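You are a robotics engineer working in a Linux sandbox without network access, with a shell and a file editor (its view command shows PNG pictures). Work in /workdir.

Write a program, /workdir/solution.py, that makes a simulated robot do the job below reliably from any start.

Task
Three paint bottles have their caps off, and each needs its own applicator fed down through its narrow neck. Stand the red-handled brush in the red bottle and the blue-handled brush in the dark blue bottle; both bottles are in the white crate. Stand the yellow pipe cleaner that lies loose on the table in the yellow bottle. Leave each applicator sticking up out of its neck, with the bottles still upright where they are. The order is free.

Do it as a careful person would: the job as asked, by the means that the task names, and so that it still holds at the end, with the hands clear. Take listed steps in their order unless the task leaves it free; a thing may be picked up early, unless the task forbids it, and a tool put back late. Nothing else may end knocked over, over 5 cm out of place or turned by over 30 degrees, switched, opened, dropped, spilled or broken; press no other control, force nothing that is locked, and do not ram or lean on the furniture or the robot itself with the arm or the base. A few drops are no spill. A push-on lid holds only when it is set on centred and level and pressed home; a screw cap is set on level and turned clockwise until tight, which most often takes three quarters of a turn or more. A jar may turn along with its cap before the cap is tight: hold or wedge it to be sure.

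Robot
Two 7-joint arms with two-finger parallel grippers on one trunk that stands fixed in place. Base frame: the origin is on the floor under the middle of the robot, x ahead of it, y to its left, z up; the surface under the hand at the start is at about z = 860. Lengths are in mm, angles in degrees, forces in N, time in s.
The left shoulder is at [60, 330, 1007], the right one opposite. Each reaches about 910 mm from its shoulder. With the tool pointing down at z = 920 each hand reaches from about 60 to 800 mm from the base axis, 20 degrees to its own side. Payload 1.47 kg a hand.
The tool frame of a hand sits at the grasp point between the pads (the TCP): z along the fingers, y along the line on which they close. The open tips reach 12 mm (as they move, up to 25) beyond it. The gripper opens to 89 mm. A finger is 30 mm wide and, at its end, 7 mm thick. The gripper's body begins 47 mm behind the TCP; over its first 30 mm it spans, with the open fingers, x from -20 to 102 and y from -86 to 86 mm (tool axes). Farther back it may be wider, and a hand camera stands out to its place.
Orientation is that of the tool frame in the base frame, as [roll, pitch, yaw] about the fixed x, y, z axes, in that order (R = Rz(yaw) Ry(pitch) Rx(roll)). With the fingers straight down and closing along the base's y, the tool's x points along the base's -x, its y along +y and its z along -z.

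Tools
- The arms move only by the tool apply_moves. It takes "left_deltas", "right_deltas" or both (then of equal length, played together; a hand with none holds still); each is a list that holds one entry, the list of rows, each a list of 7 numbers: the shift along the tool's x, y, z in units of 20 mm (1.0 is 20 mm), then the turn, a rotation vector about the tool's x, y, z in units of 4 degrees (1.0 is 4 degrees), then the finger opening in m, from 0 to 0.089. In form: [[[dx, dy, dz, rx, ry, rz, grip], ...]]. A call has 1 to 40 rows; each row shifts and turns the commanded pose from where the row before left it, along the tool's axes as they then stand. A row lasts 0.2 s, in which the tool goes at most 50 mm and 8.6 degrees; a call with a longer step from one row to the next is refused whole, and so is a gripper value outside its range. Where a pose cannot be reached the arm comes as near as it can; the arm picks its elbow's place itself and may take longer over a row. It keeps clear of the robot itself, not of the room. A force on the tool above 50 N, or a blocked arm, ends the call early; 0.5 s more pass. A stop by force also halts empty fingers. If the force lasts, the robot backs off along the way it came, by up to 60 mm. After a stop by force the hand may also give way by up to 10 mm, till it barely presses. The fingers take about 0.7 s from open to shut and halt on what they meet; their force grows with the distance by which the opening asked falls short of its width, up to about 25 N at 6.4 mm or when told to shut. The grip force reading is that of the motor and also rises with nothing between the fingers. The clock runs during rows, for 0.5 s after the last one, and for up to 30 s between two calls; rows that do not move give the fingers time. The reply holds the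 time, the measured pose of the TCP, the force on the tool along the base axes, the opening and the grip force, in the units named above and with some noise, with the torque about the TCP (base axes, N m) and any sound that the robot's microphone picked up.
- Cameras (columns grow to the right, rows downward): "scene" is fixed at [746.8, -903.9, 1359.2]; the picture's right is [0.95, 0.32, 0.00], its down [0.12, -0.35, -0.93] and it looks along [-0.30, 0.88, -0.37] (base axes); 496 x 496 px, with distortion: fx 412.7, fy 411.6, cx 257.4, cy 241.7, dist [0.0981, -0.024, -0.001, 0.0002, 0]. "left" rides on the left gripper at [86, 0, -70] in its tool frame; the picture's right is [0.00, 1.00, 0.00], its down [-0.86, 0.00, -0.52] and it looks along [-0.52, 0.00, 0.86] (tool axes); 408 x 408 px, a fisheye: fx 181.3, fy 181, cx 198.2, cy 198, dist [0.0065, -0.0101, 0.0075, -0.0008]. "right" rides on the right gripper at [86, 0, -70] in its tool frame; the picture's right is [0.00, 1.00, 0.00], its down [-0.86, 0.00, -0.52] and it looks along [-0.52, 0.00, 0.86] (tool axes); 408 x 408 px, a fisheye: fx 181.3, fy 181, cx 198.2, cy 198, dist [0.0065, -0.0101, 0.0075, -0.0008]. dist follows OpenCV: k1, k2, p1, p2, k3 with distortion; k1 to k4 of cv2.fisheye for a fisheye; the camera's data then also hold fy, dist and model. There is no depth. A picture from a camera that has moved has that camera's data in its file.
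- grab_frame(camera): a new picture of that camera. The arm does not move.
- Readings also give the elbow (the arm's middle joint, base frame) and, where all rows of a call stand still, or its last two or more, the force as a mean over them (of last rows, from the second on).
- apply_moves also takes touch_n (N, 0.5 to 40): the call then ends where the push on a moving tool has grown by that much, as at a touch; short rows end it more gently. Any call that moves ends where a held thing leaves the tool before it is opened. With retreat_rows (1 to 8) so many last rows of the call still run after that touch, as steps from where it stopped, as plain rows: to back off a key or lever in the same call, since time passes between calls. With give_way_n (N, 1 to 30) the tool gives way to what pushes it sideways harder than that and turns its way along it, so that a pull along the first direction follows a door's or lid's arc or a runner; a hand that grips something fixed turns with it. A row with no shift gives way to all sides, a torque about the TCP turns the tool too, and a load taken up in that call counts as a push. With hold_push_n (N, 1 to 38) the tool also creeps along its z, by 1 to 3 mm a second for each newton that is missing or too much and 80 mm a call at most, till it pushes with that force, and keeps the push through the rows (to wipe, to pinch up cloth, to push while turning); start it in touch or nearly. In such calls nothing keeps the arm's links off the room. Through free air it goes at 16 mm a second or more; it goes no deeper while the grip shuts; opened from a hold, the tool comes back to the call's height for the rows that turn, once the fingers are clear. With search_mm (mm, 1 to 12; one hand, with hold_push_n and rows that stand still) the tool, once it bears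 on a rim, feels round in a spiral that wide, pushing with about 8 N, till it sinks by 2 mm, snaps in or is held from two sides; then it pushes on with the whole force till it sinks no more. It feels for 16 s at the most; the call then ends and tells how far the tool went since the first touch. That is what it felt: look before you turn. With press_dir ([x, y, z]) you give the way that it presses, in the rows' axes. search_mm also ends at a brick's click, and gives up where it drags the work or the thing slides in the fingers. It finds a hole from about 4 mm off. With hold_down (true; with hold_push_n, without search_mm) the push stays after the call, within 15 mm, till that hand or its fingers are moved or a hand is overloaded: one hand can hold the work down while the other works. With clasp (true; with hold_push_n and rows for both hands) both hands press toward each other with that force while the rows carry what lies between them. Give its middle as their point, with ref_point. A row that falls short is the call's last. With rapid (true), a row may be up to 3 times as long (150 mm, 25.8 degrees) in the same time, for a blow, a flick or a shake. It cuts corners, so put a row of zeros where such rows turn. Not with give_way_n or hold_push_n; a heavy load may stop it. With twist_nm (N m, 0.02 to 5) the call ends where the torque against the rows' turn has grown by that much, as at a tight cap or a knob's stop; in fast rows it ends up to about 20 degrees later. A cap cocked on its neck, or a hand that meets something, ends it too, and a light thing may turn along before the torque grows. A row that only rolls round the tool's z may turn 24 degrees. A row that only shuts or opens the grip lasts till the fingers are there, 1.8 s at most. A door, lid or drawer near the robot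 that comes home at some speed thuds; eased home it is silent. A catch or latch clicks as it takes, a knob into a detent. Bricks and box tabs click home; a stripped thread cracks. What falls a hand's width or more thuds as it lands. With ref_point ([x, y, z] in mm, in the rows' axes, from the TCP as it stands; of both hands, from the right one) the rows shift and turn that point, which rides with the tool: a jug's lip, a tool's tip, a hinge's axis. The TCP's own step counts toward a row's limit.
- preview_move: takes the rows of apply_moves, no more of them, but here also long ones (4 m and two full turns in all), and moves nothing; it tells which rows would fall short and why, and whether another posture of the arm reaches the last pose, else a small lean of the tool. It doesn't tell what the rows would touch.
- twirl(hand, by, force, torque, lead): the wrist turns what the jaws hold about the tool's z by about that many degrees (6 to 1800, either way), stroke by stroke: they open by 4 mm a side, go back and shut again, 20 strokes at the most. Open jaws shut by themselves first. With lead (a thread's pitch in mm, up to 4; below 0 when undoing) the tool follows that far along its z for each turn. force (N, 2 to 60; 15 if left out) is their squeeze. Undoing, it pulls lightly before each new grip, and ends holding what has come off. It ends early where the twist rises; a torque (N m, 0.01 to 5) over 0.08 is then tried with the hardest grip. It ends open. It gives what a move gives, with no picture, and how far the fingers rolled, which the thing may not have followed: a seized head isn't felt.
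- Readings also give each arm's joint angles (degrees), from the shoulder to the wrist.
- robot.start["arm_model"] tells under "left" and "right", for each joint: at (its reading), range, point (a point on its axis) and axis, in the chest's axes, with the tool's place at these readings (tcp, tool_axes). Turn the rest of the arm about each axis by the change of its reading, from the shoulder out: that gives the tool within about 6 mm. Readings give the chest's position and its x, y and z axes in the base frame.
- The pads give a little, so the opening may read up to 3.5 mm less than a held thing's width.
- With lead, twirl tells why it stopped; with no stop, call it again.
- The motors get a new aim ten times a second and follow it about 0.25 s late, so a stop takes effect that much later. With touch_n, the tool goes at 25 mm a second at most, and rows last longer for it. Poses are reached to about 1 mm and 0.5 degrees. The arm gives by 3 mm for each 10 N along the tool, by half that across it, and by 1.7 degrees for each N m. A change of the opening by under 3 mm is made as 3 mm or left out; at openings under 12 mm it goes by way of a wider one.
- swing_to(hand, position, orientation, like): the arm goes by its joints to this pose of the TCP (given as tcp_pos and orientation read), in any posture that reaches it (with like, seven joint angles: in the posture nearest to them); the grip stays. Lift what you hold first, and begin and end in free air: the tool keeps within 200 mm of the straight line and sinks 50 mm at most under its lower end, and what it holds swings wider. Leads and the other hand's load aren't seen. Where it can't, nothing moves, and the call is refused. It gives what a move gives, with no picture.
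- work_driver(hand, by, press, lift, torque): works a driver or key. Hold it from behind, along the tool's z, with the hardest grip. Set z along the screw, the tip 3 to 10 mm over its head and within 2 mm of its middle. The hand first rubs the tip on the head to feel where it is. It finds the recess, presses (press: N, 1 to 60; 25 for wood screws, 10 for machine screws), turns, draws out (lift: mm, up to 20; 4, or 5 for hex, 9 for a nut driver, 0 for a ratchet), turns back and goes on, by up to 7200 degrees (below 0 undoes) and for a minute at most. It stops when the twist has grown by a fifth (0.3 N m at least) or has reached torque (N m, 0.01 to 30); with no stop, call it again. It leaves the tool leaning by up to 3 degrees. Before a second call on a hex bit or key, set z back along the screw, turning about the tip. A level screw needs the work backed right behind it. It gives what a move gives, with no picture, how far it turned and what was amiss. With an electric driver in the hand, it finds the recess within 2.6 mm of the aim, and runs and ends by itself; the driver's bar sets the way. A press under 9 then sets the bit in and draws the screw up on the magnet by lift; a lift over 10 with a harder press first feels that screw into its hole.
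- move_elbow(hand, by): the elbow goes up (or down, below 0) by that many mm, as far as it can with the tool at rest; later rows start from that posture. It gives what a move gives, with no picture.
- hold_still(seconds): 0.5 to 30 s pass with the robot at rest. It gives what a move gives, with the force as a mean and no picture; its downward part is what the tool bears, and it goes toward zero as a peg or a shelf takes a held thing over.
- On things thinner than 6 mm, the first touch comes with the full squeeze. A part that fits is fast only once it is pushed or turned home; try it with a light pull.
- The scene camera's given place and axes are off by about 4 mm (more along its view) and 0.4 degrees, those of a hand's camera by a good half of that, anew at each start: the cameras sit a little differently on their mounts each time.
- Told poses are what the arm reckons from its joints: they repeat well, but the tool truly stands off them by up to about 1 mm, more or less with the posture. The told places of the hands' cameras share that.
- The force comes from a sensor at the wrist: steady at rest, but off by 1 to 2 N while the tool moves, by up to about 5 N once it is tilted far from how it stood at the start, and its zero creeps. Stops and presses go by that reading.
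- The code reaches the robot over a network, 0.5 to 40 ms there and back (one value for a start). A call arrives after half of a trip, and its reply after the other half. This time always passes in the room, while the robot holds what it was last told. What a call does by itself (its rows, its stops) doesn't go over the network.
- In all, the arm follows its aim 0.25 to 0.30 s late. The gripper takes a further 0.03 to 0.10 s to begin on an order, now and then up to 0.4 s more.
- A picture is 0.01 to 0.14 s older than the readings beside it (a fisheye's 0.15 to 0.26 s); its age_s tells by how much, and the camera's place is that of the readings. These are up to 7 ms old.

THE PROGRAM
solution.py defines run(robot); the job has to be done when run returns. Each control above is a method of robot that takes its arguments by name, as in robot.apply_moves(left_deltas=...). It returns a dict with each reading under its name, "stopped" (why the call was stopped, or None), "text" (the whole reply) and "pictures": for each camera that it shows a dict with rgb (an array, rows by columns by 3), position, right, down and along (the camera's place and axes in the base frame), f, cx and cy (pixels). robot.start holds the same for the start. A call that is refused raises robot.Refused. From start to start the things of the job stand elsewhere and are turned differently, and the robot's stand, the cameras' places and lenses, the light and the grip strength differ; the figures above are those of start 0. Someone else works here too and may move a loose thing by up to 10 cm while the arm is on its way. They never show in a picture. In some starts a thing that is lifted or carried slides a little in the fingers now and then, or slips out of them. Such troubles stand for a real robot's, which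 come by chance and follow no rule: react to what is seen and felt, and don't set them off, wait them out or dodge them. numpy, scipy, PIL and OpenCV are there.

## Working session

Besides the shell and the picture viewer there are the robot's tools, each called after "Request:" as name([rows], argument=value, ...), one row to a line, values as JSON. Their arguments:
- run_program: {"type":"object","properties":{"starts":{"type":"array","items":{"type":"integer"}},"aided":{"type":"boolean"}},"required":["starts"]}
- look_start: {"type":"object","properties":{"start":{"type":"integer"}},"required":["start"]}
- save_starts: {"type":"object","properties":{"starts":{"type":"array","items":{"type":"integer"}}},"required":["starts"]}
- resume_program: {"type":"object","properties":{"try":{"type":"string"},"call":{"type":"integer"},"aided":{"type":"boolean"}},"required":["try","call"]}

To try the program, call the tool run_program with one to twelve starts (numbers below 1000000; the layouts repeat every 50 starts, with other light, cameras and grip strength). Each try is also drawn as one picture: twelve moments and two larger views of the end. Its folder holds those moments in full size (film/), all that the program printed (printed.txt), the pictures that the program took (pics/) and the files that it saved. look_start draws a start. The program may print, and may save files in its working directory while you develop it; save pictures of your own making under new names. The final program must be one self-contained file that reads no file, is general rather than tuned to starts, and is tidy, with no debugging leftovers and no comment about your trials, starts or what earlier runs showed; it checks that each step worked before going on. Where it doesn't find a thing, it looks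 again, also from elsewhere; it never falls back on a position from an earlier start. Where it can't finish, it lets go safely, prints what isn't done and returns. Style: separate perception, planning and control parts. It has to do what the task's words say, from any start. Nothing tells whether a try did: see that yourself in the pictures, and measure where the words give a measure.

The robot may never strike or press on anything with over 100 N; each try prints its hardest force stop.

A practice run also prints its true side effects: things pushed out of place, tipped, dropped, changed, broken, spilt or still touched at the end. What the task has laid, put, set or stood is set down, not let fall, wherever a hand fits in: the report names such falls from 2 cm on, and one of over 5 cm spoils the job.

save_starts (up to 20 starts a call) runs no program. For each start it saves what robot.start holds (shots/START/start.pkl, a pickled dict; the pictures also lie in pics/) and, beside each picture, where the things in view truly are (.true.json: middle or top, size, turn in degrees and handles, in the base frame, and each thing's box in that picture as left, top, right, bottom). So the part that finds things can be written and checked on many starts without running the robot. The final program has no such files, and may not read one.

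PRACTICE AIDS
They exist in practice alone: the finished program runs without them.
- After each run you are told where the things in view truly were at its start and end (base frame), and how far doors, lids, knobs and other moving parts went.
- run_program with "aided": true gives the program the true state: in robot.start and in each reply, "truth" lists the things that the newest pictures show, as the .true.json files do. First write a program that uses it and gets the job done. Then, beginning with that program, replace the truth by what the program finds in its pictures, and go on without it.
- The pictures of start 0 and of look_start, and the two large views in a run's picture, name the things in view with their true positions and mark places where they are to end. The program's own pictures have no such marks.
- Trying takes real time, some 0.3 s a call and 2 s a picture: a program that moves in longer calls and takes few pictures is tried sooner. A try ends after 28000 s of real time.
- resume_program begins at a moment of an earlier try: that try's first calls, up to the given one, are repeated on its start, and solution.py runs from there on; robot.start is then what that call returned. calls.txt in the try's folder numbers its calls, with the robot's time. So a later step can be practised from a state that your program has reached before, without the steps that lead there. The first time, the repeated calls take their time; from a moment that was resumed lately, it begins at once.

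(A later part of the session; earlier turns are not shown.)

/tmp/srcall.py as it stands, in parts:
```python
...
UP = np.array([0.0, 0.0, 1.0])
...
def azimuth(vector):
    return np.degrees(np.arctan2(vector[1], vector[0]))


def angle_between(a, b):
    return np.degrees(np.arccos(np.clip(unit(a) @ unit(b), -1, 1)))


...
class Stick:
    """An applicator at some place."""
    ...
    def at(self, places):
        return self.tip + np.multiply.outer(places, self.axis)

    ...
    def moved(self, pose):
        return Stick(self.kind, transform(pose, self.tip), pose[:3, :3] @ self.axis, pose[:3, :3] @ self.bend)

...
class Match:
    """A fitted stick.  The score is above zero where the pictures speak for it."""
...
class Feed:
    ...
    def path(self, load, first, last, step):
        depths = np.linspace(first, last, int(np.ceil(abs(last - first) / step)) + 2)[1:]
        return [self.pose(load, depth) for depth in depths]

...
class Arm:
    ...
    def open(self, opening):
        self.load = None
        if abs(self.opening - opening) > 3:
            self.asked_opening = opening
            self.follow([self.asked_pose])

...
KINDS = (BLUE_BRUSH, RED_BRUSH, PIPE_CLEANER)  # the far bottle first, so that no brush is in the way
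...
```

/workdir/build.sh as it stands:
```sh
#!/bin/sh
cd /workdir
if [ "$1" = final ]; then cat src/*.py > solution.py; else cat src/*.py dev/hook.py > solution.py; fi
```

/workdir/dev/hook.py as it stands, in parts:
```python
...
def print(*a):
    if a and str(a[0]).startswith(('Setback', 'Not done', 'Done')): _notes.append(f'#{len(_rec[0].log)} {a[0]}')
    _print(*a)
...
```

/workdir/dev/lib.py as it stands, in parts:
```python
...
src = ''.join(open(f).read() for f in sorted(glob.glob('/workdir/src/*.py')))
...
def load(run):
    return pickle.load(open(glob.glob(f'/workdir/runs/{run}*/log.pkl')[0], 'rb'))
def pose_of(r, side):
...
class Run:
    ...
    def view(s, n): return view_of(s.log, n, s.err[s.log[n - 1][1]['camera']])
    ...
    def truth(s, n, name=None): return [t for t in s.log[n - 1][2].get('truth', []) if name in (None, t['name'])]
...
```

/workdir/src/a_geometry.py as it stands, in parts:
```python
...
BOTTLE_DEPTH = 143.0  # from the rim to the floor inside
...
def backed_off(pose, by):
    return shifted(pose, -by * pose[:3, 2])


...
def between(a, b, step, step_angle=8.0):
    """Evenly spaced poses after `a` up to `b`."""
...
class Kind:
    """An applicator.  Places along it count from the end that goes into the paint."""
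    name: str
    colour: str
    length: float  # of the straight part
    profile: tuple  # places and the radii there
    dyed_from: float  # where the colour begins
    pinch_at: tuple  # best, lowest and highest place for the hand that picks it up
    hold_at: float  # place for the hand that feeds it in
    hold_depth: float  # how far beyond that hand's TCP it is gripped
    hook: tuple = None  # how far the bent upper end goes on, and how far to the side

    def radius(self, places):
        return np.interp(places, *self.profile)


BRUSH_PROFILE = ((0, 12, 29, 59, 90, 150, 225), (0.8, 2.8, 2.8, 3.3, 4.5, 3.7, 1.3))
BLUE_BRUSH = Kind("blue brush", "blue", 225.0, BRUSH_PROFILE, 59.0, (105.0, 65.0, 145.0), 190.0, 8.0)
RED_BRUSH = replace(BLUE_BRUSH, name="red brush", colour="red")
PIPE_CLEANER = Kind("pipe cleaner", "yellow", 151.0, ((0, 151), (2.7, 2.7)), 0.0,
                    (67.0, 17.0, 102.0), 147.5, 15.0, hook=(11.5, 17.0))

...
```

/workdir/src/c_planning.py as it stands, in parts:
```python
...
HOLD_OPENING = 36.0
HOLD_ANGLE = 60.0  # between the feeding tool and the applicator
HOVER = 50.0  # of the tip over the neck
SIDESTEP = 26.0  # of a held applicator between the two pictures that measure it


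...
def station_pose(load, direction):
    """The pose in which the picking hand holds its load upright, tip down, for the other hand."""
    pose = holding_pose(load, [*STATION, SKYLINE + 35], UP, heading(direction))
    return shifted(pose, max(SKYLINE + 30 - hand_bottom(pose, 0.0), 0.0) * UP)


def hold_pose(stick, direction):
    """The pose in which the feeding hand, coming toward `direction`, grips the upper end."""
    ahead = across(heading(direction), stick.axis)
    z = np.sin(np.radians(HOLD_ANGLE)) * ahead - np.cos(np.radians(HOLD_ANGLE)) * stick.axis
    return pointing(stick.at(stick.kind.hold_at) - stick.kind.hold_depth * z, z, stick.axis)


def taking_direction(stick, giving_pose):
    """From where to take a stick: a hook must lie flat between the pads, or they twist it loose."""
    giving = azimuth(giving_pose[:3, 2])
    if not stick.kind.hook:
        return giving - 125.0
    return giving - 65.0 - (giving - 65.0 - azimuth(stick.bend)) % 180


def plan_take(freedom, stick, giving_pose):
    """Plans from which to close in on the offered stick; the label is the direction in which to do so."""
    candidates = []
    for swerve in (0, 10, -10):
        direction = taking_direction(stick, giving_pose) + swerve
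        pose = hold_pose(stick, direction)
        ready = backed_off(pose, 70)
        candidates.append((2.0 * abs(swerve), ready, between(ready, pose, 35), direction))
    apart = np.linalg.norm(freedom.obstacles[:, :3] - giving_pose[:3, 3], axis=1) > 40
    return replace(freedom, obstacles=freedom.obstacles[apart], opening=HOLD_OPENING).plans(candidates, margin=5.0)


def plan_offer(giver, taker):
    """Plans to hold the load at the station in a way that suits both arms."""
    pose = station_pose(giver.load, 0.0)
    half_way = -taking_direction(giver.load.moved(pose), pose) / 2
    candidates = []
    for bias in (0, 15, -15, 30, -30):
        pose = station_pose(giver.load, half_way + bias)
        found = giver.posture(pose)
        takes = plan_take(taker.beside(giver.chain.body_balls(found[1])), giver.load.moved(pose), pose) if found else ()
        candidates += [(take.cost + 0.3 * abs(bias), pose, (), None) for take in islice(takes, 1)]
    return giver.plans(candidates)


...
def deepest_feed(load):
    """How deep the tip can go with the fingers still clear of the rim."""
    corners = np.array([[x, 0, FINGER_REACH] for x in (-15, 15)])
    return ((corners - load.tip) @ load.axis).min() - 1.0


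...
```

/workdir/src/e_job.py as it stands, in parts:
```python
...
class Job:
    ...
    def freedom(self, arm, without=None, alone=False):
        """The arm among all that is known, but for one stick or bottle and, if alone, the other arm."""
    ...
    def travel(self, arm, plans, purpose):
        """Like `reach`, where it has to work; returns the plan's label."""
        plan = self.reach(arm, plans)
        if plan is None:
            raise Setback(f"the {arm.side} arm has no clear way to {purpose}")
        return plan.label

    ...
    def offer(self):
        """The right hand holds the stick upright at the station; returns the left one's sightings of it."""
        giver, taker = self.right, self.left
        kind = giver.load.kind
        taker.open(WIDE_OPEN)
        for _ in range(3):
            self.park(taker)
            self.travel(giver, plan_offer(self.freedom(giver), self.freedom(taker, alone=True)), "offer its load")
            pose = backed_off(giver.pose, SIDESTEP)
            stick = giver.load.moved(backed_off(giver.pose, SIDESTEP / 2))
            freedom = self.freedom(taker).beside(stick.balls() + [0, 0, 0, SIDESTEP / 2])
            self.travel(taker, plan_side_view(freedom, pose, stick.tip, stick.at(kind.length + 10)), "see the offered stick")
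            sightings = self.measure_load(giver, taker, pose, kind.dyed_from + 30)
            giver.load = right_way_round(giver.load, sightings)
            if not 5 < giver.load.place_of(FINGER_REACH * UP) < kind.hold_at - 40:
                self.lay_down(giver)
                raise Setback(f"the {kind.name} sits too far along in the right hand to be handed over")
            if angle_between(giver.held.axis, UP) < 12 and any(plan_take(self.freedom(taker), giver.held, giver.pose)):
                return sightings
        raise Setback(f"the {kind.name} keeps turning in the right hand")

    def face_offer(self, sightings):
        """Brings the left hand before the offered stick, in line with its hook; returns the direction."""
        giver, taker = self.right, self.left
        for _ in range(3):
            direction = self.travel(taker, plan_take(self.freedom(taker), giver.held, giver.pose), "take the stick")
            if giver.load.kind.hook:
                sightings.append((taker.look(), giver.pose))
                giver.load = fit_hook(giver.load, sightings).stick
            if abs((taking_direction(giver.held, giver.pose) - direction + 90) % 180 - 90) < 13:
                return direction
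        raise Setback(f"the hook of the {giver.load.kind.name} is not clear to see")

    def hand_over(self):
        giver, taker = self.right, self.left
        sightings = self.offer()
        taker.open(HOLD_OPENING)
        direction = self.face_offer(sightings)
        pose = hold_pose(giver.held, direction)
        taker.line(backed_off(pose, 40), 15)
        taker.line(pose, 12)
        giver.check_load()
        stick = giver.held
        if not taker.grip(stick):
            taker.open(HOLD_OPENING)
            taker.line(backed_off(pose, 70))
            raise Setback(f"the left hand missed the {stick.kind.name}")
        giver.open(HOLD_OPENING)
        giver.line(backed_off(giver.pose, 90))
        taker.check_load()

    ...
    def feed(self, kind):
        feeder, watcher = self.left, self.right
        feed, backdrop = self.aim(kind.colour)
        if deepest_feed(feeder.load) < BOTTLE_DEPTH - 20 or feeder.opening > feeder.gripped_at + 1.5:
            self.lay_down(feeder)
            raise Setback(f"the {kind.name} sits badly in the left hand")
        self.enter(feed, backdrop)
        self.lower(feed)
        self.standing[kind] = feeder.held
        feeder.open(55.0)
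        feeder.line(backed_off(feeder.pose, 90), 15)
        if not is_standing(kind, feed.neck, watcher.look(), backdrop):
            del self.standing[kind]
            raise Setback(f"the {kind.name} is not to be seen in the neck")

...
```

```bash
cd /workdir && cat >> dev/lib.py <<'EOF'
KIND = {k.name: k for k in KINDS}
def thaw(R, x):
    if isinstance(x, tuple) and x and isinstance(x[0], str) and x[0][0] == '@':
        if x[0] == '@view': return R.view(x[1])
        if x[0] == '@kind': return KIND[x[1]]
        if x[0] == '@stick': return Stick(KIND[x[1]], *x[2:])
        if x[0] == '@match': return Match(x[1], thaw(R, x[2]))
    if isinstance(x, list): return [thaw(R, y) for y in x]
    return x
def seen_of(run): return pickle.load(open(glob.glob(f'/workdir/runs/{run}*/seen.pkl')[0], 'rb'))
def truth_near(R, n, name, near):
    ts = [t for k in (n, n - 1) for t in R.truth(k, name)][:None if not R.truth(n, name) else len(R.truth(n, name))]
    return min(ts, key=lambda t: np.linalg.norm(np.array(t.get('centre', t.get('top'))) - near), default=None)
def stick_error(R, n, st):
    """along, across, yaw error of a stick in the base frame"""
    c = st.at(81.5) + 9 * st.bend if st.kind.hook else st.at(112.5)
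    t = truth_near(R, n, 'pipe cleaner' if st.kind.hook else 'art brush', c)
    if t is None: return None
    d = c - t['centre']; a = d @ st.axis
    if abs(st.axis[2]) < .3: e = ((azimuth(st.axis) - t['yaw']) % 360 - 180) if not st.kind.hook else np.nan
    else: e = (azimuth(st.bend) - t['yaw'] + 180) % 360 - 180 if st.kind.hook else np.nan
    tilt = angle_between(st.axis, UP) - (t['tilt'] if st.kind.hook else 90 - t['tilt'])
    return a, np.linalg.norm(d - a * st.axis), e, tilt
def neck_truth(R, n, colour):
    for k in range(n, 0, -1):
        if isinstance(R.log[k - 1][2], dict) and (t := R.truth(k, 'paint ' + colour)): return np.array(t[0]['top']) + 142 * UP
EOF
cat > dev/score.py <<'EOF'
"""score.py [-r] names runs...: compares perception results with the truth; -r recomputes them with src."""
import sys; sys.path.insert(0, '/workdir/dev')
from lib import *
import srcall as S
redo = '-r' in sys.argv; args = [a for a in sys.argv[1:] if a[0] != '-']
names = args[0].split(','); runs = [os.path.basename(d) for a in args[1:] for d in sorted(glob.glob(f'/workdir/runs/{a}*'))] if (os := __import__('os')) else None
only = [a[2:] for a in sys.argv if a.startswith('-k')]
scores = []
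def spy(f):
    def g(*a, **k):
        r = f(*a, **k); scores.append(r.score if isinstance(r, Match) else r[1]); return r
    return g
S.search_stick = spy(S.search_stick); S.match_neck = spy(S.match_neck)
fmt = lambda e: 'no truth' if e is None else 'along %5.1f across %4.1f yaw %5.0f tilt %4.1f' % e
for run in runs:
    R = Run(run + '/../' + run) if False else Run(run + '/.')
    for name, n, a, r, who in seen_of(run + '/.'):
        if name not in names and names != ['all']: continue
        a = thaw(R, a); r = thaw(R, r); scores.clear()
        what = a[0] if isinstance(a[0], str) else a[0].name if isinstance(a[0], Kind) else a[0].kind.name if isinstance(a[0], Stick) else ''
        if only and only[0] not in what: continue
        if redo: r = getattr(S, name)(*a)
        if isinstance(r, Match): scores.append(r.score); r = r.stick
        out = str(r)
        if name in ('find_lying', 'confirm_lying') and r: out = fmt(stick_error(R, n, r))
        elif name in ('find_held', 'right_way_round', 'fit_hook') and r: out = fmt(stick_error(R, n, r.moved(a[1][-1][1]))) + ' | guess ' + fmt(stick_error(R, n, a[0].moved(a[1][-1][1])))
        elif name in ('find_neck', 'confirm_neck') and r is not None: t = neck_truth(R, n, a[0]); out = str(r - t) if t is not None else f'at {r}'
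        elif name == 'find_clutter': out = str(len(r))
        print(f'{run[:3]}/{run[9:]:2} #{n:<3} {name[:13]:13} {what[:4]:4} {who[-2 if who[-1] in ("measure_load", "search_table") else -1][:7]:7} {out}', ' '.join('%.2f' % s for s in scores))
EOF
sed -i "s#glob.glob(f'/workdir/runs/{run}\*/log.pkl')#glob.glob(f'/workdir/runs/{run}*/log.pkl'.replace('/.*', ''))#; s#glob.glob(f'/workdir/runs/{run}\*/seen.pkl')#glob.glob(f'/workdir/runs/{run}*/seen.pkl'.replace('/.*', ''))#" dev/lib.py
python dev/score.py find_held,right_way_round,fit_hook -kpipe 012
```

```text
012/0  #143 find_held     pipe offer   along  -4.4 across  4.9 yaw   111 tilt  0.2 | guess along   1.1 across  5.2 yaw   111 tilt  0.1 
012/0  #143 right_way_rou pipe offer   along  -6.9 across  3.4 yaw    56 tilt  0.2 | guess along  -4.4 across  4.9 yaw   111 tilt  0.2 
012/0  #188 find_held     pipe offer   along  -3.7 across  2.8 yaw    91 tilt  0.2 | guess along  -1.6 across  2.1 yaw    91 tilt  0.0 
012/0  #188 right_way_rou pipe offer   along  -4.7 across  5.2 yaw   106 tilt  0.2 | guess along  -3.7 across  2.8 yaw    91 tilt  0.2 
012/0  #191 fit_hook      pipe face_of along  -3.3 across  1.0 yaw    76 tilt  0.2 | guess along  -4.8 across  4.6 yaw   106 tilt  0.2 0.42
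012/0  #193 fit_hook      pipe face_of along  -3.7 across  1.7 yaw    76 tilt  0.2 | guess along  -3.2 across  1.7 yaw    76 tilt  0.2 0.32
012/0  #208 find_held     pipe aim     along  -2.6 across  0.8 yaw    78 tilt -0.3 | guess along  -4.2 across  1.5 yaw    78 tilt -0.8 
012/0  #227 find_held     pipe aim     along  -3.5 across  1.3 yaw    79 tilt  0.5 | guess along  -3.0 across  1.1 yaw    79 tilt  0.1 
012/0  #231 find_held     pipe enter   along  12.8 across  0.7 yaw    79 tilt  3.2 | guess along  -3.8 across  1.4 yaw    79 tilt  0.1 
012/1  #144 find_held     pipe offer   along   2.6 across  5.7 yaw   113 tilt  0.2 | guess along  -2.4 across  5.7 yaw   113 tilt  0.1 
012/1  #144 right_way_rou pipe offer   along  -0.4 across  1.4 yaw    68 tilt  0.2 | guess along   2.6 across  5.7 yaw   113 tilt  0.2 
012/1  #148 fit_hook      pipe face_of along  -0.2 across  1.6 yaw    68 tilt  0.2 | guess along  -0.2 across  1.6 yaw    68 tilt  0.2 0.45
012/1  #163 find_held     pipe aim     along  -4.5 across  1.7 yaw    68 tilt -0.5 | guess along  -1.0 across  1.4 yaw    68 tilt -0.9 
012/1  #167 find_held     pipe enter   along  14.7 across  1.2 yaw    68 tilt  0.1 | guess along  -3.8 across  1.2 yaw    68 tilt  0.1 
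012/3  #140 find_held     pipe offer   along  -1.1 across  3.4 yaw   102 tilt  0.5 | guess along  -4.0 across  8.5 yaw   102 tilt -3.0 
012/3  #140 right_way_rou pipe offer   along  -4.6 across  3.7 yaw    57 tilt  0.5 | guess along  -1.1 across  3.4 yaw   102 tilt  0.5 
012/3  #144 fit_hook      pipe face_of along  -3.1 across  1.3 yaw    72 tilt  0.5 | guess along  -4.6 across  3.5 yaw    57 tilt  0.5 0.42
012/3  #159 find_held     pipe aim     along  -6.3 across  1.4 yaw    83 tilt -0.3 | guess along  -2.3 across  1.2 yaw    83 tilt -0.8 
012/3  #163 find_held     pipe enter   along  15.9 across  1.2 yaw    83 tilt  0.8 | guess along  -6.0 across  1.3 yaw    83 tilt  0.1 
012/4  #142 find_held     pipe offer   along  -0.5 across  4.1 yaw   104 tilt -0.2 | guess along  -3.5 across  6.9 yaw   104 tilt -1.0 
012/4  #142 right_way_rou pipe offer   along  -3.5 across  2.8 yaw    59 tilt -0.2 | guess along  -0.5 across  4.1 yaw   104 tilt -0.2 
012/4  #150 find_held     pipe offer   along   1.8 across  2.1 yaw    60 tilt  0.2 | guess along  -3.7 across  3.2 yaw    60 tilt  0.2 
012/4  #150 right_way_rou pipe offer   along  -1.2 across  1.8 yaw    85 tilt  0.2 | guess along   1.8 across  2.1 yaw    60 tilt  0.2 
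012/4  #156 fit_hook      pipe face_of along  -1.6 across  2.0 yaw    80 tilt  0.2 | guess along  -1.1 across  2.5 yaw    85 tilt  0.2 0.44
012/4  #169 find_held     pipe aim     along -17.2 across  5.3 yaw    80 tilt -4.0 | guess along  -0.7 across  3.7 yaw    80 tilt -4.9 
012/4  #211 find_held     pipe offer   along   0.5 across  0.8 yaw    81 tilt  0.3 | guess along  -2.3 across  7.0 yaw    81 tilt -3.0 
012/4  #211 right_way_rou pipe offer   along  -4.5 across 17.2 yaw  -129 tilt  0.3 | guess along   0.5 across  0.8 yaw    81 tilt  0.3 
012/4  #214 fit_hook      pipe face_of along  -4.8 across  1.8 yaw    71 tilt  0.3 | guess along  -4.8 across 16.8 yaw  -129 tilt  0.3 0.23
012/4  #216 fit_hook      pipe face_of along  -5.3 across  0.7 yaw    81 tilt  0.3 | guess along  -4.8 across  1.9 yaw    71 tilt  0.3 0.24
012/4  #229 find_held     pipe aim     along  -3.4 across  1.8 yaw    88 tilt  0.3 | guess along  -4.9 across  1.0 yaw    88 tilt  0.1 
012/4  #233 find_held     pipe enter   along  13.2 across  1.8 yaw    88 tilt  0.9 | guess along  -3.4 across  2.1 yaw    88 tilt  0.3 
012/5  #142 find_held     pipe offer   along  -1.7 across  1.6 yaw    86 tilt  0.2 | guess along  -1.7 across  0.7 yaw    86 tilt  0.1 
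012/5  #142 right_way_rou pipe offer   along  -3.2 across  2.3 yaw    61 tilt  0.2 | guess along  -1.7 across  1.6 yaw    86 tilt  0.2 
012/5  #146 fit_hook      pipe face_of along  -1.8 across  1.7 yaw    87 tilt  0.2 | guess along  -3.3 across  2.6 yaw    62 tilt  0.2 0.40
012/5  #148 fit_hook      pipe face_of along  -1.8 across  1.4 yaw    87 tilt  0.2 | guess along  -1.8 across  1.4 yaw    87 tilt  0.2 0.32
012/5  #161 find_held     pipe aim     along  -0.8 across  0.5 yaw    78 tilt -0.8 | guess along  -1.3 across  0.6 yaw    78 tilt -0.8 
012/5  #165 find_held     pipe enter   along  15.4 across  1.5 yaw    78 tilt  0.1 | guess along  -1.4 across  1.2 yaw    78 tilt -0.8 
012/6  #166 find_held     pipe offer   along   1.7 across  1.7 yaw    80 tilt  0.6 | guess along  -3.1 across  6.2 yaw    80 tilt -1.9 
012/6  #166 right_way_rou pipe offer   along  -0.8 across  2.0 yaw    65 tilt  0.6 | guess along   1.7 across  1.7 yaw    80 tilt  0.6 
012/6  #170 fit_hook      pipe face_of along  -1.7 across  3.9 yaw    50 tilt  0.6 | guess along  -0.7 across  2.1 yaw    65 tilt  0.6 0.43
012/6  #172 fit_hook      pipe face_of along  -0.3 across  1.7 yaw    75 tilt  0.6 | guess along  -1.8 across  3.8 yaw    50 tilt  0.6 0.30
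012/6  #174 fit_hook      pipe face_of along  -0.3 across  0.9 yaw    75 tilt  0.6 | guess along  -0.3 across  0.9 yaw    75 tilt  0.6 0.25
012/6  #189 find_held     pipe aim     along  -4.5 across  2.6 yaw    78 tilt  1.2 | guess along  -0.1 across  2.2 yaw    78 tilt -1.9 
012/6  #193 find_held     pipe enter   along  14.4 across  1.5 yaw    78 tilt -0.4 | guess along  -4.2 across  3.3 yaw    78 tilt -0.8 
```

```bash
cd /workdir && cp -r src /tmp/src_v2 && python - <<'EOF'
def edit(p, *pairs):
    s=open(p).read()
    for a,b in pairs:
        assert s.count(a)==1, (p,a,s.count(a))
        s=s.replace(a,b)
    open(p,'w').write(s)
edit('src/a_geometry.py',
("""    hold_depth: float  # how far beyond that hand's TCP it is gripped
""","""    least_depth: float  # of the tip in the bottle before it may be let go
"""),
("""(105.0, 65.0, 145.0), 190.0, 8.0)""","""(105.0, 65.0, 140.0), 190.0, 135.0)"""),
("""PIPE_CLEANER = Kind("pipe cleaner", "yellow", 151.0, ((0, 151), (2.7, 2.7)), 0.0,
                    (67.0, 17.0, 102.0), 147.5, 15.0, hook=(11.5, 17.0))""",
"""PIPE_CLEANER = Kind("pipe cleaner", "yellow", 151.0, ((0, 151), (2.7, 2.7)), 0.0, (62.0, 17.0, 82.0), 131.0,
                    least_depth=98.0, hook=(11.5, 17.0))  # the paint bears it from about that depth on"""))
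edit('src/c_planning.py',
("""HOLD_ANGLE = 60.0  # between the feeding tool and the applicator
""","""HOLD_ANGLE = 60.0  # between the feeding tool and the applicator
HOLD_DEPTH = 10.0  # of the applicator beyond the feeding TCP
SPREAD = 125.0  # between the headings of the two hands as they hand over
"""),
("stick.kind.hold_depth * z","HOLD_DEPTH * z"),
('''def taking_direction(stick, giving_pose):
    """From where to take a stick: a hook must lie flat between the pads, or they twist it loose."""
    giving = azimuth(giving_pose[:3, 2])
    if not stick.kind.hook:
        return giving - 125.0
    return giving - 65.0 - (giving - 65.0 - azimuth(stick.bend)) % 180


''',''),
('''the label is the direction in which to do so."""
    candidates = []
    for swerve in (0, 10, -10):
        direction = taking_direction(stick, giving_pose) + swerve
        pose = hold_pose(stick, direction)
        ready = backed_off(pose, 70)
        candidates.append((2.0 * abs(swerve), ready, between(ready, pose, 35), direction))
''','''the label is the gripping pose."""
    candidates = []
    for swerve in (0, 15, -15, -35):
        pose = hold_pose(stick, azimuth(giving_pose[:3, 2]) - SPREAD + swerve)
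        ready = backed_off(pose, 70)
        candidates.append((abs(swerve), ready, between(ready, pose, 35), pose))
'''),
("""    pose = station_pose(giver.load, 0.0)
    half_way = -taking_direction(giver.load.moved(pose), pose) / 2
""",""),
("station_pose(giver.load, half_way + bias)","station_pose(giver.load, SPREAD / 2 + bias)"),
(".min() - 1.0\n",".min() - 2.5\n"))
s=open('src/e_job.py').read()
a=s.index("    def face_offer"); b=s.index("    def hand_over")
open('src/e_job.py','w').write(s[:a]+s[b:])
edit('src/e_job.py',
('''at the station; returns the left one's sightings of it."""''','''at the station, and the left one sees how it sits."""'''),
("""giver.held, giver.pose)):
                return sightings""","""giver.held, giver.pose)):
                return"""),
("""        sightings = self.offer()
        taker.open(HOLD_OPENING)
        direction = self.face_offer(sightings)
        pose = hold_pose(giver.held, direction)
""","""        self.offer()
        taker.open(HOLD_OPENING)
        pose = self.travel(taker, plan_take(self.freedom(taker), giver.held, giver.pose), "take the stick")
"""),
("deepest_feed(feeder.load) < BOTTLE_DEPTH - 20","deepest_feed(feeder.load) < kind.least_depth"))
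EOF
sed -i 's/c = st.at(81.5)/c = st.at(83.5)/; s/(azimuth(st.bend) - t\[.yaw.\] + 180)/(azimuth(st.bend) - t["yaw"] - 78 + 180)/' dev/lib.py
./build.sh; (python dev/fake.py 0 3 6 > /tmp/f1.txt &  python dev/fake.py 12 16 26 > /tmp/f2.txt; wait); cat /tmp/f1.txt /tmp/f2.txt
python dev/score.py find_held,right_way_round -kbrush 012 | cut -c1-85 | awk '{print}' | head -70
```

```text
start 0
   yellow: swerve 0 lean 0 q [ 70. -22.   0. 133.  -0.   9.   0.] eye -90 deg 190 [150. -49.  10. 151. -36. 143. 145.]
Done: all three applicators stand in their bottles.
   129 moves, joint travel 3582, top 1323, 10s
start 3
   yellow: swerve 0 lean 0 q [ 61. -36.   0. 143.  -0.  13.   0.] eye -110 deg 230 [144. -40.   1. 148. -55. 125. 126.]
Done: all three applicators stand in their bottles.
   123 moves, joint travel 3608, top 1295, 12s
start 6
   yellow: swerve 0 lean 0 q [ 66. -45.  -0. 148.  -0.  17.   0.] eye -90 deg 190 [145. -41.   1. 148. -53. 128. 135.]
Done: all three applicators stand in their bottles.
   122 moves, joint travel 3578, top 1295, 12s
start 12
   yellow: swerve 0 lean 0 q [ 57.  -3.  -0. 114.   0.   9.  -0.] eye -90 deg 150 [ -46.  -58.   -1.  154.   59.  101. -115.]
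Done: all three applicators stand in their bottles.
   123 moves, joint travel 3562, top 1295, 12s
start 16
lay down pipe cleaner right
   yellow: swerve 0 lean 0 q [ 61. -29.  -0. 138.   0.  11.  -0.] eye -45 deg 150 [ -32.  -36.   -1.  146.   58.  120. -136.]
Done: all three applicators stand in their bottles.
   149 moves, joint travel 4262, top 1334, 15s
start 26
lay down pipe cleaner right
   yellow: swerve 0 lean 0 q [ 68. -14.  -0. 126.  -0.   8.  -0.] eye -65 deg 190 [ -89.  -48.   -4.  150.   37.  145. -149.]
Done: all three applicators stand in their bottles.
   145 moves, joint travel 3926, top 1295, 12s
012/0  #46  find_held     blue offer   along  -0.8 across  0.9 yaw   nan tilt  1.2 | 
012/0  #46  right_way_rou blue offer   along  -0.8 across  0.9 yaw   nan tilt  1.2 | 
012/0  #60  find_held     blue aim     along  -0.0 across  1.2 yaw   nan tilt  3.0 | 
012/0  #64  find_held     blue enter   along   2.2 across  1.3 yaw   nan tilt  2.6 | 
012/0  #95  find_held     red  offer   along  -4.1 across  1.2 yaw   nan tilt  1.6 | 
012/0  #95  right_way_rou red  offer   along  -4.1 across  1.2 yaw   nan tilt  1.6 | 
012/0  #109 find_held     red  aim     along   5.1 across  0.4 yaw   nan tilt  3.6 | 
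012/0  #113 find_held     red  enter   along  13.5 across  1.2 yaw   nan tilt  3.9 | 
012/1  #46  find_held     blue offer   along   3.0 across  0.3 yaw   nan tilt  1.4 | 
012/1  #46  right_way_rou blue offer   along   3.0 across  0.3 yaw   nan tilt  1.4 | 
012/1  #60  find_held     blue aim     along   1.2 across  0.8 yaw   nan tilt  4.1 | 
012/1  #64  find_held     blue enter   along   0.2 across  1.5 yaw   nan tilt  3.6 | 
012/1  #96  find_held     red  offer   along   2.6 across  0.2 yaw   nan tilt  1.0 | 
012/1  #96  right_way_rou red  offer   along   2.6 across  0.2 yaw   nan tilt  1.0 | 
012/1  #110 find_held     red  aim     along   6.0 across  1.5 yaw   nan tilt  4.0 | 
012/1  #114 find_held     red  enter   along   6.6 across  1.5 yaw   nan tilt  4.0 | 
012/3  #45  find_held     blue offer   along   2.0 across  0.8 yaw   nan tilt  1.7 | 
012/3  #45  right_way_rou blue offer   along   2.0 across  0.8 yaw   nan tilt  1.7 | 
012/3  #59  find_held     blue aim     along  -2.1 across  2.7 yaw   nan tilt  4.3 | 
012/3  #63  find_held     blue enter   along   2.2 across  1.9 yaw   nan tilt  4.1 | 
012/3  #92  find_held     red  offer   along  -0.1 across  1.1 yaw   nan tilt  1.8 | 
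012/3  #92  right_way_rou red  offer   along  -0.1 across  1.1 yaw   nan tilt  1.8 | 
012/3  #107 find_held     red  aim     along   1.1 across  1.9 yaw   nan tilt  4.8 | 
012/3  #111 find_held     red  enter   along  14.7 across  2.6 yaw   nan tilt  3.6 | 
012/4  #46  find_held     blue offer   along   1.3 across  0.2 yaw   nan tilt  1.1 | 
012/4  #46  right_way_rou blue offer   along   1.3 across  0.2 yaw   nan tilt  1.1 | 
012/4  #61  find_held     blue aim     along   2.5 across  2.0 yaw   nan tilt  3.9 | 
012/4  #65  find_held     blue enter   along   1.1 across  2.2 yaw   nan tilt  2.6 | 
012/4  #95  find_held     red  offer   along   0.4 across  1.6 yaw   nan tilt  1.5 | 
012/4  #95  right_way_rou red  offer   along   0.4 across  1.6 yaw   nan tilt  1.5 | 
012/4  #109 find_held     red  aim     along  -4.2 across  2.0 yaw   nan tilt  1.2 | 
012/4  #113 find_held     red  enter   along   0.6 across  2.1 yaw   nan tilt  1.4 | 
012/5  #46  find_held     blue offer   along   0.9 across  1.4 yaw   nan tilt  1.5 | 
012/5  #46  right_way_rou blue offer   along   0.9 across  1.4 yaw   nan tilt  1.5 | 
012/5  #60  find_held     blue aim     along   2.1 across  1.8 yaw   nan tilt  6.0 | 
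012/5  #64  find_held     blue enter   along   2.0 across  2.0 yaw   nan tilt  6.2 | 
012/5  #95  find_held     red  offer   along  -0.9 across  0.9 yaw   nan tilt  1.6 | 
012/5  #95  right_way_rou red  offer   along  -0.9 across  0.9 yaw   nan tilt  1.6 | 
012/5  #109 find_held     red  aim     along  -0.6 across  1.1 yaw   nan tilt  3.0 | 
012/5  #113 find_held     red  enter   along  -0.8 across  3.1 yaw   nan tilt  2.5 | 
012/6  #44  find_held     blue offer   along   2.5 across  1.8 yaw   nan tilt  2.1 | 
012/6  #44  right_way_rou blue offer   along   2.5 across  1.8 yaw   nan tilt  2.1 | 
012/6  #58  find_held     blue aim     along  -0.4 across  2.3 yaw   nan tilt  3.7 | 
012/6  #62  find_held     blue enter   along   1.0 across  2.2 yaw   nan tilt  3.6 | 
012/6  #119 find_held     red  offer   along   1.2 across  1.1 yaw   nan tilt  2.4 | 
012/6  #119 right_way_rou red  offer   along   1.2 across  1.1 yaw   nan tilt  2.4 | 
012/6  #133 find_held     red  aim     along   0.3 across  2.5 yaw   nan tilt  4.1 | 
012/6  #137 find_held     red  enter   along  -0.3 across  1.8 yaw   nan tilt  4.8 | 
```

Request:
run_program(starts=[7,8,9,10,11,12,13,14,15,16,17,18], aided=true)

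```text
start 7: the program ran to its end; ended at 281 s after 168 calls; force stops 0; side effects: none; picture: runs/013_start7/film.png
truly, at the start (base frame, mm): art brush middle [328.0, -17.0, 865.0], turned -177.0 degrees; paint red top [800.0, 37.0, 871.0], turned 180.0 degrees; art brush middle [380.0, 37.0, 865.0], turned 6.0 degrees; pipe cleaner middle [226.0, -222.0, 855.0], turned 90.0 degrees; paint yellow top [226.0, -129.0, 864.0], turned -118.0 degrees; scribbled scrap middle [474.0, 159.0, 860.0], turned -152.0 degrees; paint bottle middle [226.0, -129.0, 933.0], turned -118.0 degrees; mixing pot middle [500.0, 295.0, 890.0], turned 180.0 degrees; paint bowl middle [543.0, -203.0, 918.0], turned 180.0 degrees; paint bowl middle [543.0, -203.0, 910.0], turned 180.0 degrees; paint bowl middle [543.0, -203.0, 903.0], turned 180.0 degrees; foil dish middle [624.0, 87.0, 872.0], turned 180.0 degrees; paint bowl middle [543.0, -203.0, 895.0], turned 180.0 degrees; paint bowl middle [543.0, -203.0, 888.0], turned 180.0 degrees; paint pot middle [605.0, 262.0, 890.0], turned 180.0 degrees; small plastic cup middle [690.0, -24.0, 987.0], turned 180.0 degrees
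truly, at the end (base frame, mm): art brush middle [798.0, 36.0, 983.0], turned -13.0 degrees; paint red top [800.0, 37.0, 871.0], turned 180.0 degrees; art brush middle [848.0, 75.0, 983.0], turned 2.0 degrees; pipe cleaner middle [236.0, -125.0, 993.0], turned -56.0 degrees; paint yellow top [226.0, -129.0, 864.0], turned -118.0 degrees; right snap tab of the clear bead box middle [492.0, -503.0, 890.0], turned to -0.0 degrees (shut 0.0, open 60.0); left snap tab of the clear bead box middle [488.0, -363.0, 890.0], turned to -0.0 degrees (shut 0.0, open 60.0); wooden bead middle [508.0, -443.0, 869.0], turned 180.0 degrees; clear bead box lid middle [545.0, -431.0, 892.0], turned to -0.0 degrees (shut 0.0, open 100.0); wooden bead middle [512.0, -487.0, 869.0], turned 180.0 degrees; wooden bead middle [510.0, -532.0, 869.0], turned 180.0 degrees; wooden bead middle [510.0, -399.0, 869.0], turned 180.0 degrees; wooden plaque middle [510.0, 510.0, 864.0], turned 180.0 degrees; rubber stamp middle [490.0, 630.0, 899.0], turned -102.0 degrees; wooden bead middle [525.0, -415.0, 869.0], turned 180.0 degrees; wooden bead middle [539.0, -466.0, 869.0], turned 180.0 degrees
truly, parts that move: left snap tab of the clear bead box turns from 0 (shut) to 60 (open) degrees: -0 at the start, -0 to -0 on the way, -0 at the end; right snap tab of the clear bead box turns from 0 (shut) to 60 (open) degrees: -0 at the start, -0 to -0 on the way, -0 at the end; craft glue pump slides from 0 (shut) to 13 (open) mm: -0 at the start, -0 to -0 on the way, -0 at the end; clear bead box lid turns from 0 (shut) to 100 (open) degrees: -0 at the start, -0 to -0 on the way, -0 at the end
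................................................................................................................................................................................................................................................................................................................................................................................................................................................................................................................................................................................................................................................................................................................................................................................................................................................................................................................................................................................................................................................................................................................................................................................................................................................................................................................................................................................................................................................................................................................................................................................................................................................................................................................................................................................................................................................................................................................................................................................................................................................................................................................................................................................................................................................................................................................................................................................................................................................................................................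.................................
#168 Done: all three applicators stand in their bottles.
cpu 30.3

start 8: the program ran to its end; ended at 308 s after 186 calls; force stops 0; side effects: none; picture: runs/013_start8/film.png
truly, at the start (base frame, mm): art brush middle [387.0, 29.0, 865.0], turned 18.0 degrees; paint red top [800.0, 37.0, 871.0], turned 180.0 degrees; art brush middle [275.0, 129.0, 865.0], turned 1.0 degrees; paint blue top [848.0, 74.0, 871.0], turned 180.0 degrees; pipe cleaner middle [226.0, -222.0, 855.0], turned 90.0 degrees; paint yellow top [423.0, -155.0, 864.0], turned 10.0 degrees; paint bottle middle [423.0, -155.0, 933.0], turned 10.0 degrees; paint bowl middle [543.0, -203.0, 918.0], turned 180.0 degrees; scribbled scrap middle [474.0, 159.0, 860.0], turned -152.0 degrees; paint bowl middle [543.0, -203.0, 910.0], turned 180.0 degrees; paint bowl middle [543.0, -203.0, 903.0], turned 180.0 degrees; paint bowl middle [543.0, -203.0, 895.0], turned 180.0 degrees; paint bowl middle [543.0, -203.0, 888.0], turned 180.0 degrees; mixing pot middle [500.0, 295.0, 890.0], turned 180.0 degrees; left snap tab of the clear bead box middle [488.0, -363.0, 890.0], turned to -0.0 degrees (shut 0.0, open 60.0); paint pot middle [605.0, 262.0, 890.0], turned 180.0 degrees
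truly, at the end (base frame, mm): art brush middle [799.0, 37.0, 983.0], turned -11.0 degrees; paint red top [800.0, 37.0, 871.0], turned 180.0 degrees; art brush middle [848.0, 76.0, 983.0], turned -21.0 degrees; paint blue top [848.0, 74.0, 871.0], turned 180.0 degrees; pipe cleaner middle [433.0, -151.0, 995.0], turned -61.0 degrees; paint yellow top [423.0, -155.0, 864.0], turned 10.0 degrees; right snap tab of the clear bead box middle [492.0, -503.0, 890.0], turned to -0.0 degrees (shut 0.0, open 60.0); left snap tab of the clear bead box middle [488.0, -363.0, 890.0], turned to -0.0 degrees (shut 0.0, open 60.0); clear bead box lid middle [545.0, -431.0, 892.0], turned to -0.0 degrees (shut 0.0, open 100.0); wooden plaque middle [510.0, 510.0, 864.0], turned 180.0 degrees; rubber stamp middle [490.0, 630.0, 899.0], turned -102.0 degrees; wooden bead middle [548.0, -497.0, 869.0], turned 180.0 degrees; clear bead box middle [544.0, -431.0, 875.0], turned -179.0 degrees; mixing pot middle [500.0, 295.0, 890.0], turned 180.0 degrees; wooden bead middle [555.0, -409.0, 869.0], turned 180.0 degrees; wooden stirrer middle [550.0, 440.0, 861.0], turned 176.0 degrees
truly, parts that move: left snap tab of the clear bead box turns from 0 (shut) to 60 (open) degrees: -0 at the start, -0 to -0 on the way, -0 at the end; right snap tab of the clear bead box turns from 0 (shut) to 60 (open) degrees: -0 at the start, -0 to -0 on the way, -0 at the end; craft glue pump slides from 0 (shut) to 13 (open) mm: -0 at the start, -0 to -0 on the way, -0 at the end; clear bead box lid turns from 0 (shut) to 100 (open) degrees: -0 at the start, -0 to -0 on the way, -0 at the end; left snap tab of the frosted bead box turns from 0 (shut) to 60 (open) degrees: -0 at the start, -0 to -0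 on the way, -0 at the end
.....................................................................................................................................................................................................................................................................................................................................................................................................................................................................................................................................................................................................................................................................................................................................................................................................................................................................................................................................................................................................................................................................................................................................................................................................................................................................................................................................................................................................................................................................................................................................................................................................................................................................................................................................................................................................................................................................................................................................................................................................................................................................................................................................................................................................................................................................................................................................................................................................................................................................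............................................................
#186 Done: all three applicators stand in their bottles.
cpu 39.9

start 9: the program ran to its end; ended at 270 s after 164 calls; force stops 0; side effects: none; picture: runs/013_start9/film.png
truly, at the start (base frame, mm): art brush middle [284.0, 33.0, 865.0], turned 9.0 degrees; paint red top [800.0, 37.0, 871.0], turned 180.0 degrees; art brush middle [358.0, -29.0, 865.0], turned -3.0 degrees; paint blue top [848.0, 74.0, 871.0], turned 180.0 degrees; pipe cleaner middle [226.0, -222.0, 855.0], turned 90.0 degrees; paint yellow top [417.0, -168.0, 864.0], turned -90.0 degrees; paint bottle middle [417.0, -168.0, 933.0], turned -90.0 degrees; scribbled scrap middle [474.0, 159.0, 860.0], turned -152.0 degrees; paint bowl middle [543.0, -203.0, 918.0], turned 180.0 degrees; paint bowl middle [543.0, -203.0, 910.0], turned 180.0 degrees; paint bowl middle [543.0, -203.0, 903.0], turned 180.0 degrees; paint bowl middle [543.0, -203.0, 895.0], turned 180.0 degrees; paint bowl middle [543.0, -203.0, 888.0], turned 180.0 degrees; left snap tab of the clear bead box middle [488.0, -363.0, 890.0], turned to -0.0 degrees (shut 0.0, open 60.0); mixing pot middle [500.0, 295.0, 890.0], turned 180.0 degrees; foil dish middle [624.0, 87.0, 872.0], turned 180.0 degrees
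truly, at the end (base frame, mm): art brush middle [799.0, 37.0, 983.0], turned -12.0 degrees; paint red top [800.0, 37.0, 871.0], turned 180.0 degrees; art brush middle [847.0, 73.0, 983.0], turned 4.0 degrees; paint blue top [848.0, 74.0, 871.0], turned 180.0 degrees; pipe cleaner middle [426.0, -164.0, 991.0], turned -46.0 degrees; paint yellow top [417.0, -168.0, 864.0], turned -90.0 degrees; right snap tab of the clear bead box middle [492.0, -503.0, 890.0], turned to -0.0 degrees (shut 0.0, open 60.0); left snap tab of the clear bead box middle [488.0, -363.0, 890.0], turned to -0.0 degrees (shut 0.0, open 60.0); clear bead box lid middle [545.0, -431.0, 892.0], turned to -0.0 degrees (shut 0.0, open 100.0); wooden plaque middle [510.0, 510.0, 864.0], turned 180.0 degrees; wooden bead middle [548.0, -497.0, 869.0], turned 180.0 degrees; mixing pot middle [500.0, 295.0, 890.0], turned 180.0 degrees; clear bead box middle [544.0, -431.0, 875.0], turned -179.0 degrees; wooden bead middle [555.0, -409.0, 869.0], turned 180.0 degrees; wooden stirrer middle [550.0, 440.0, 861.0], turned 176.0 degrees; wooden bead middle [570.0, -443.0, 869.0], turned 180.0 degrees
truly, parts that move: left snap tab of the clear bead box turns from 0 (shut) to 60 (open) degrees: -0 at the start, -0 to -0 on the way, -0 at the end; right snap tab of the clear bead box turns from 0 (shut) to 60 (open) degrees: -0 at the start, -0 to -0 on the way, -0 at the end; clear bead box lid turns from 0 (shut) to 100 (open) degrees: -0 at the start, -0 to -0 on the way, -0 at the end; craft glue pump slides from 0 (shut) to 13 (open) mm: -0 at the start, -0 to -0 on the way, -0 at the end
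................................................................................................................................................................................................................................................................................................................................................................................................................................................................................................................................................................................................................................................................................................................................................................................................................................................................................................................................................................................................................................................................................................................................................................................................................................................................................................................................................................................................................................................................................................................................................................................................................................................................................................................................................................................................................................................................................................................................................................................................................................................................................................................................................................................................................................................................................................................................................................................................................................................................................................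.................................
#164 Done: all three applicators stand in their bottles.
cpu 29.8

start 10: the program ran to its end; ended at 453 s after 325 calls; force stops 0; side effects: none; picture: runs/013_start10/film.png
truly, at the start (base frame, mm): art brush middle [374.0, -48.0, 865.0], turned 10.0 degrees; paint red top [800.0, 37.0, 871.0], turned 180.0 degrees; art brush middle [330.0, 121.0, 865.0], turned -133.0 degrees; paint blue top [848.0, 74.0, 871.0], turned 180.0 degrees; pipe cleaner middle [226.0, -222.0, 855.0], turned 90.0 degrees; paint yellow top [194.0, -27.0, 864.0], turned 83.0 degrees; scribbled scrap middle [474.0, 159.0, 860.0], turned -152.0 degrees; mixing pot middle [500.0, 295.0, 890.0], turned 180.0 degrees; paint bottle middle [194.0, -27.0, 933.0], turned 83.0 degrees; paint bowl middle [543.0, -203.0, 918.0], turned 180.0 degrees; paint bowl middle [543.0, -203.0, 910.0], turned 180.0 degrees; paint bowl middle [543.0, -203.0, 903.0], turned 180.0 degrees; paint bowl middle [543.0, -203.0, 895.0], turned 180.0 degrees; paint bowl middle [543.0, -203.0, 888.0], turned 180.0 degrees; paint pot middle [605.0, 262.0, 890.0], turned 180.0 degrees; left snap tab of the clear bead box middle [488.0, -363.0, 890.0], turned to -0.0 degrees (shut 0.0, open 60.0)
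truly, at the end (base frame, mm): art brush middle [798.0, 33.0, 983.0], turned 92.0 degrees; paint red top [800.0, 37.0, 871.0], turned 180.0 degrees; art brush middle [847.0, 74.0, 983.0], turned 0.0 degrees; paint blue top [848.0, 74.0, 871.0], turned 180.0 degrees; pipe cleaner middle [204.0, -26.0, 992.0], turned -73.0 degrees; paint yellow top [194.0, -27.0, 864.0], turned 83.0 degrees; right snap tab of the clear bead box middle [492.0, -503.0, 890.0], turned to -0.0 degrees (shut 0.0, open 60.0); left snap tab of the clear bead box middle [488.0, -363.0, 890.0], turned to -0.0 degrees (shut 0.0, open 60.0); clear bead box lid middle [545.0, -431.0, 892.0], turned to -0.0 degrees (shut 0.0, open 100.0); wooden plaque middle [510.0, 510.0, 864.0], turned 180.0 degrees; rubber stamp middle [490.0, 630.0, 899.0], turned -102.0 degrees; wooden bead middle [548.0, -497.0, 869.0], turned 180.0 degrees; clear bead box middle [544.0, -431.0, 875.0], turned -179.0 degrees; glue stick cap middle [490.0, 730.0, 943.0], turned -90.0 degrees; mixing pot middle [500.0, 295.0, 890.0], turned 180.0 degrees; wooden bead middle [555.0, -409.0, 869.0], turned 180.0 degrees
truly, parts that move: left snap tab of the clear bead box turns from 0 (shut) to 60 (open) degrees: -0 at the start, -0 to -0 on the way, -0 at the end; right snap tab of the clear bead box turns from 0 (shut) to 60 (open) degrees: -0 at the start, -0 to -0 on the way, -0 at the end; craft glue pump slides from 0 (shut) to 13 (open) mm: -0 at the start, -0 to -0 on the way, -0 at the end; clear bead box lid turns from 0 (shut) to 100 (open) degrees: -0 at the start, -0 to -0 on the way, -0 at the end; left snap tab of the frosted bead box turns from 0 (shut) to 60 (open) degrees: -0 at the start, -0 to -0 on the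 way, -0 at the end
...........................................................................................................................................................................................................................................................................................................................................................................................................................................................................................................................................................................................................................................................................................................................................................................................................................................................................................................................................................................................................................................................................................................................................................................................................................................................................................................................................................................................................................................................................................................................................................................................................................................................................................................................................................................................................................................................................................................................................................................................................................................................................................................
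#123 Setback: the yellow bottle is not where it was seen.
#146 Setback: the yellow bottle is not where it was seen.
#169 Setback: the yellow bottle is not where it was seen.
#192 Setback: the yellow bottle is not where it was seen.
#215 Setback: the yellow bottle is not where it was seen.
#238 Setback: the yellow bottle is not where it was seen.
#261 Setback: the yellow bottle is not where it was seen.
#325 Done: all three applicators stand in their bottles.
cpu 75.9

start 11: the program ran to its end; ended at 461 s after 268 calls; force stops 0; side effects: none; picture: runs/013_start11/film.png
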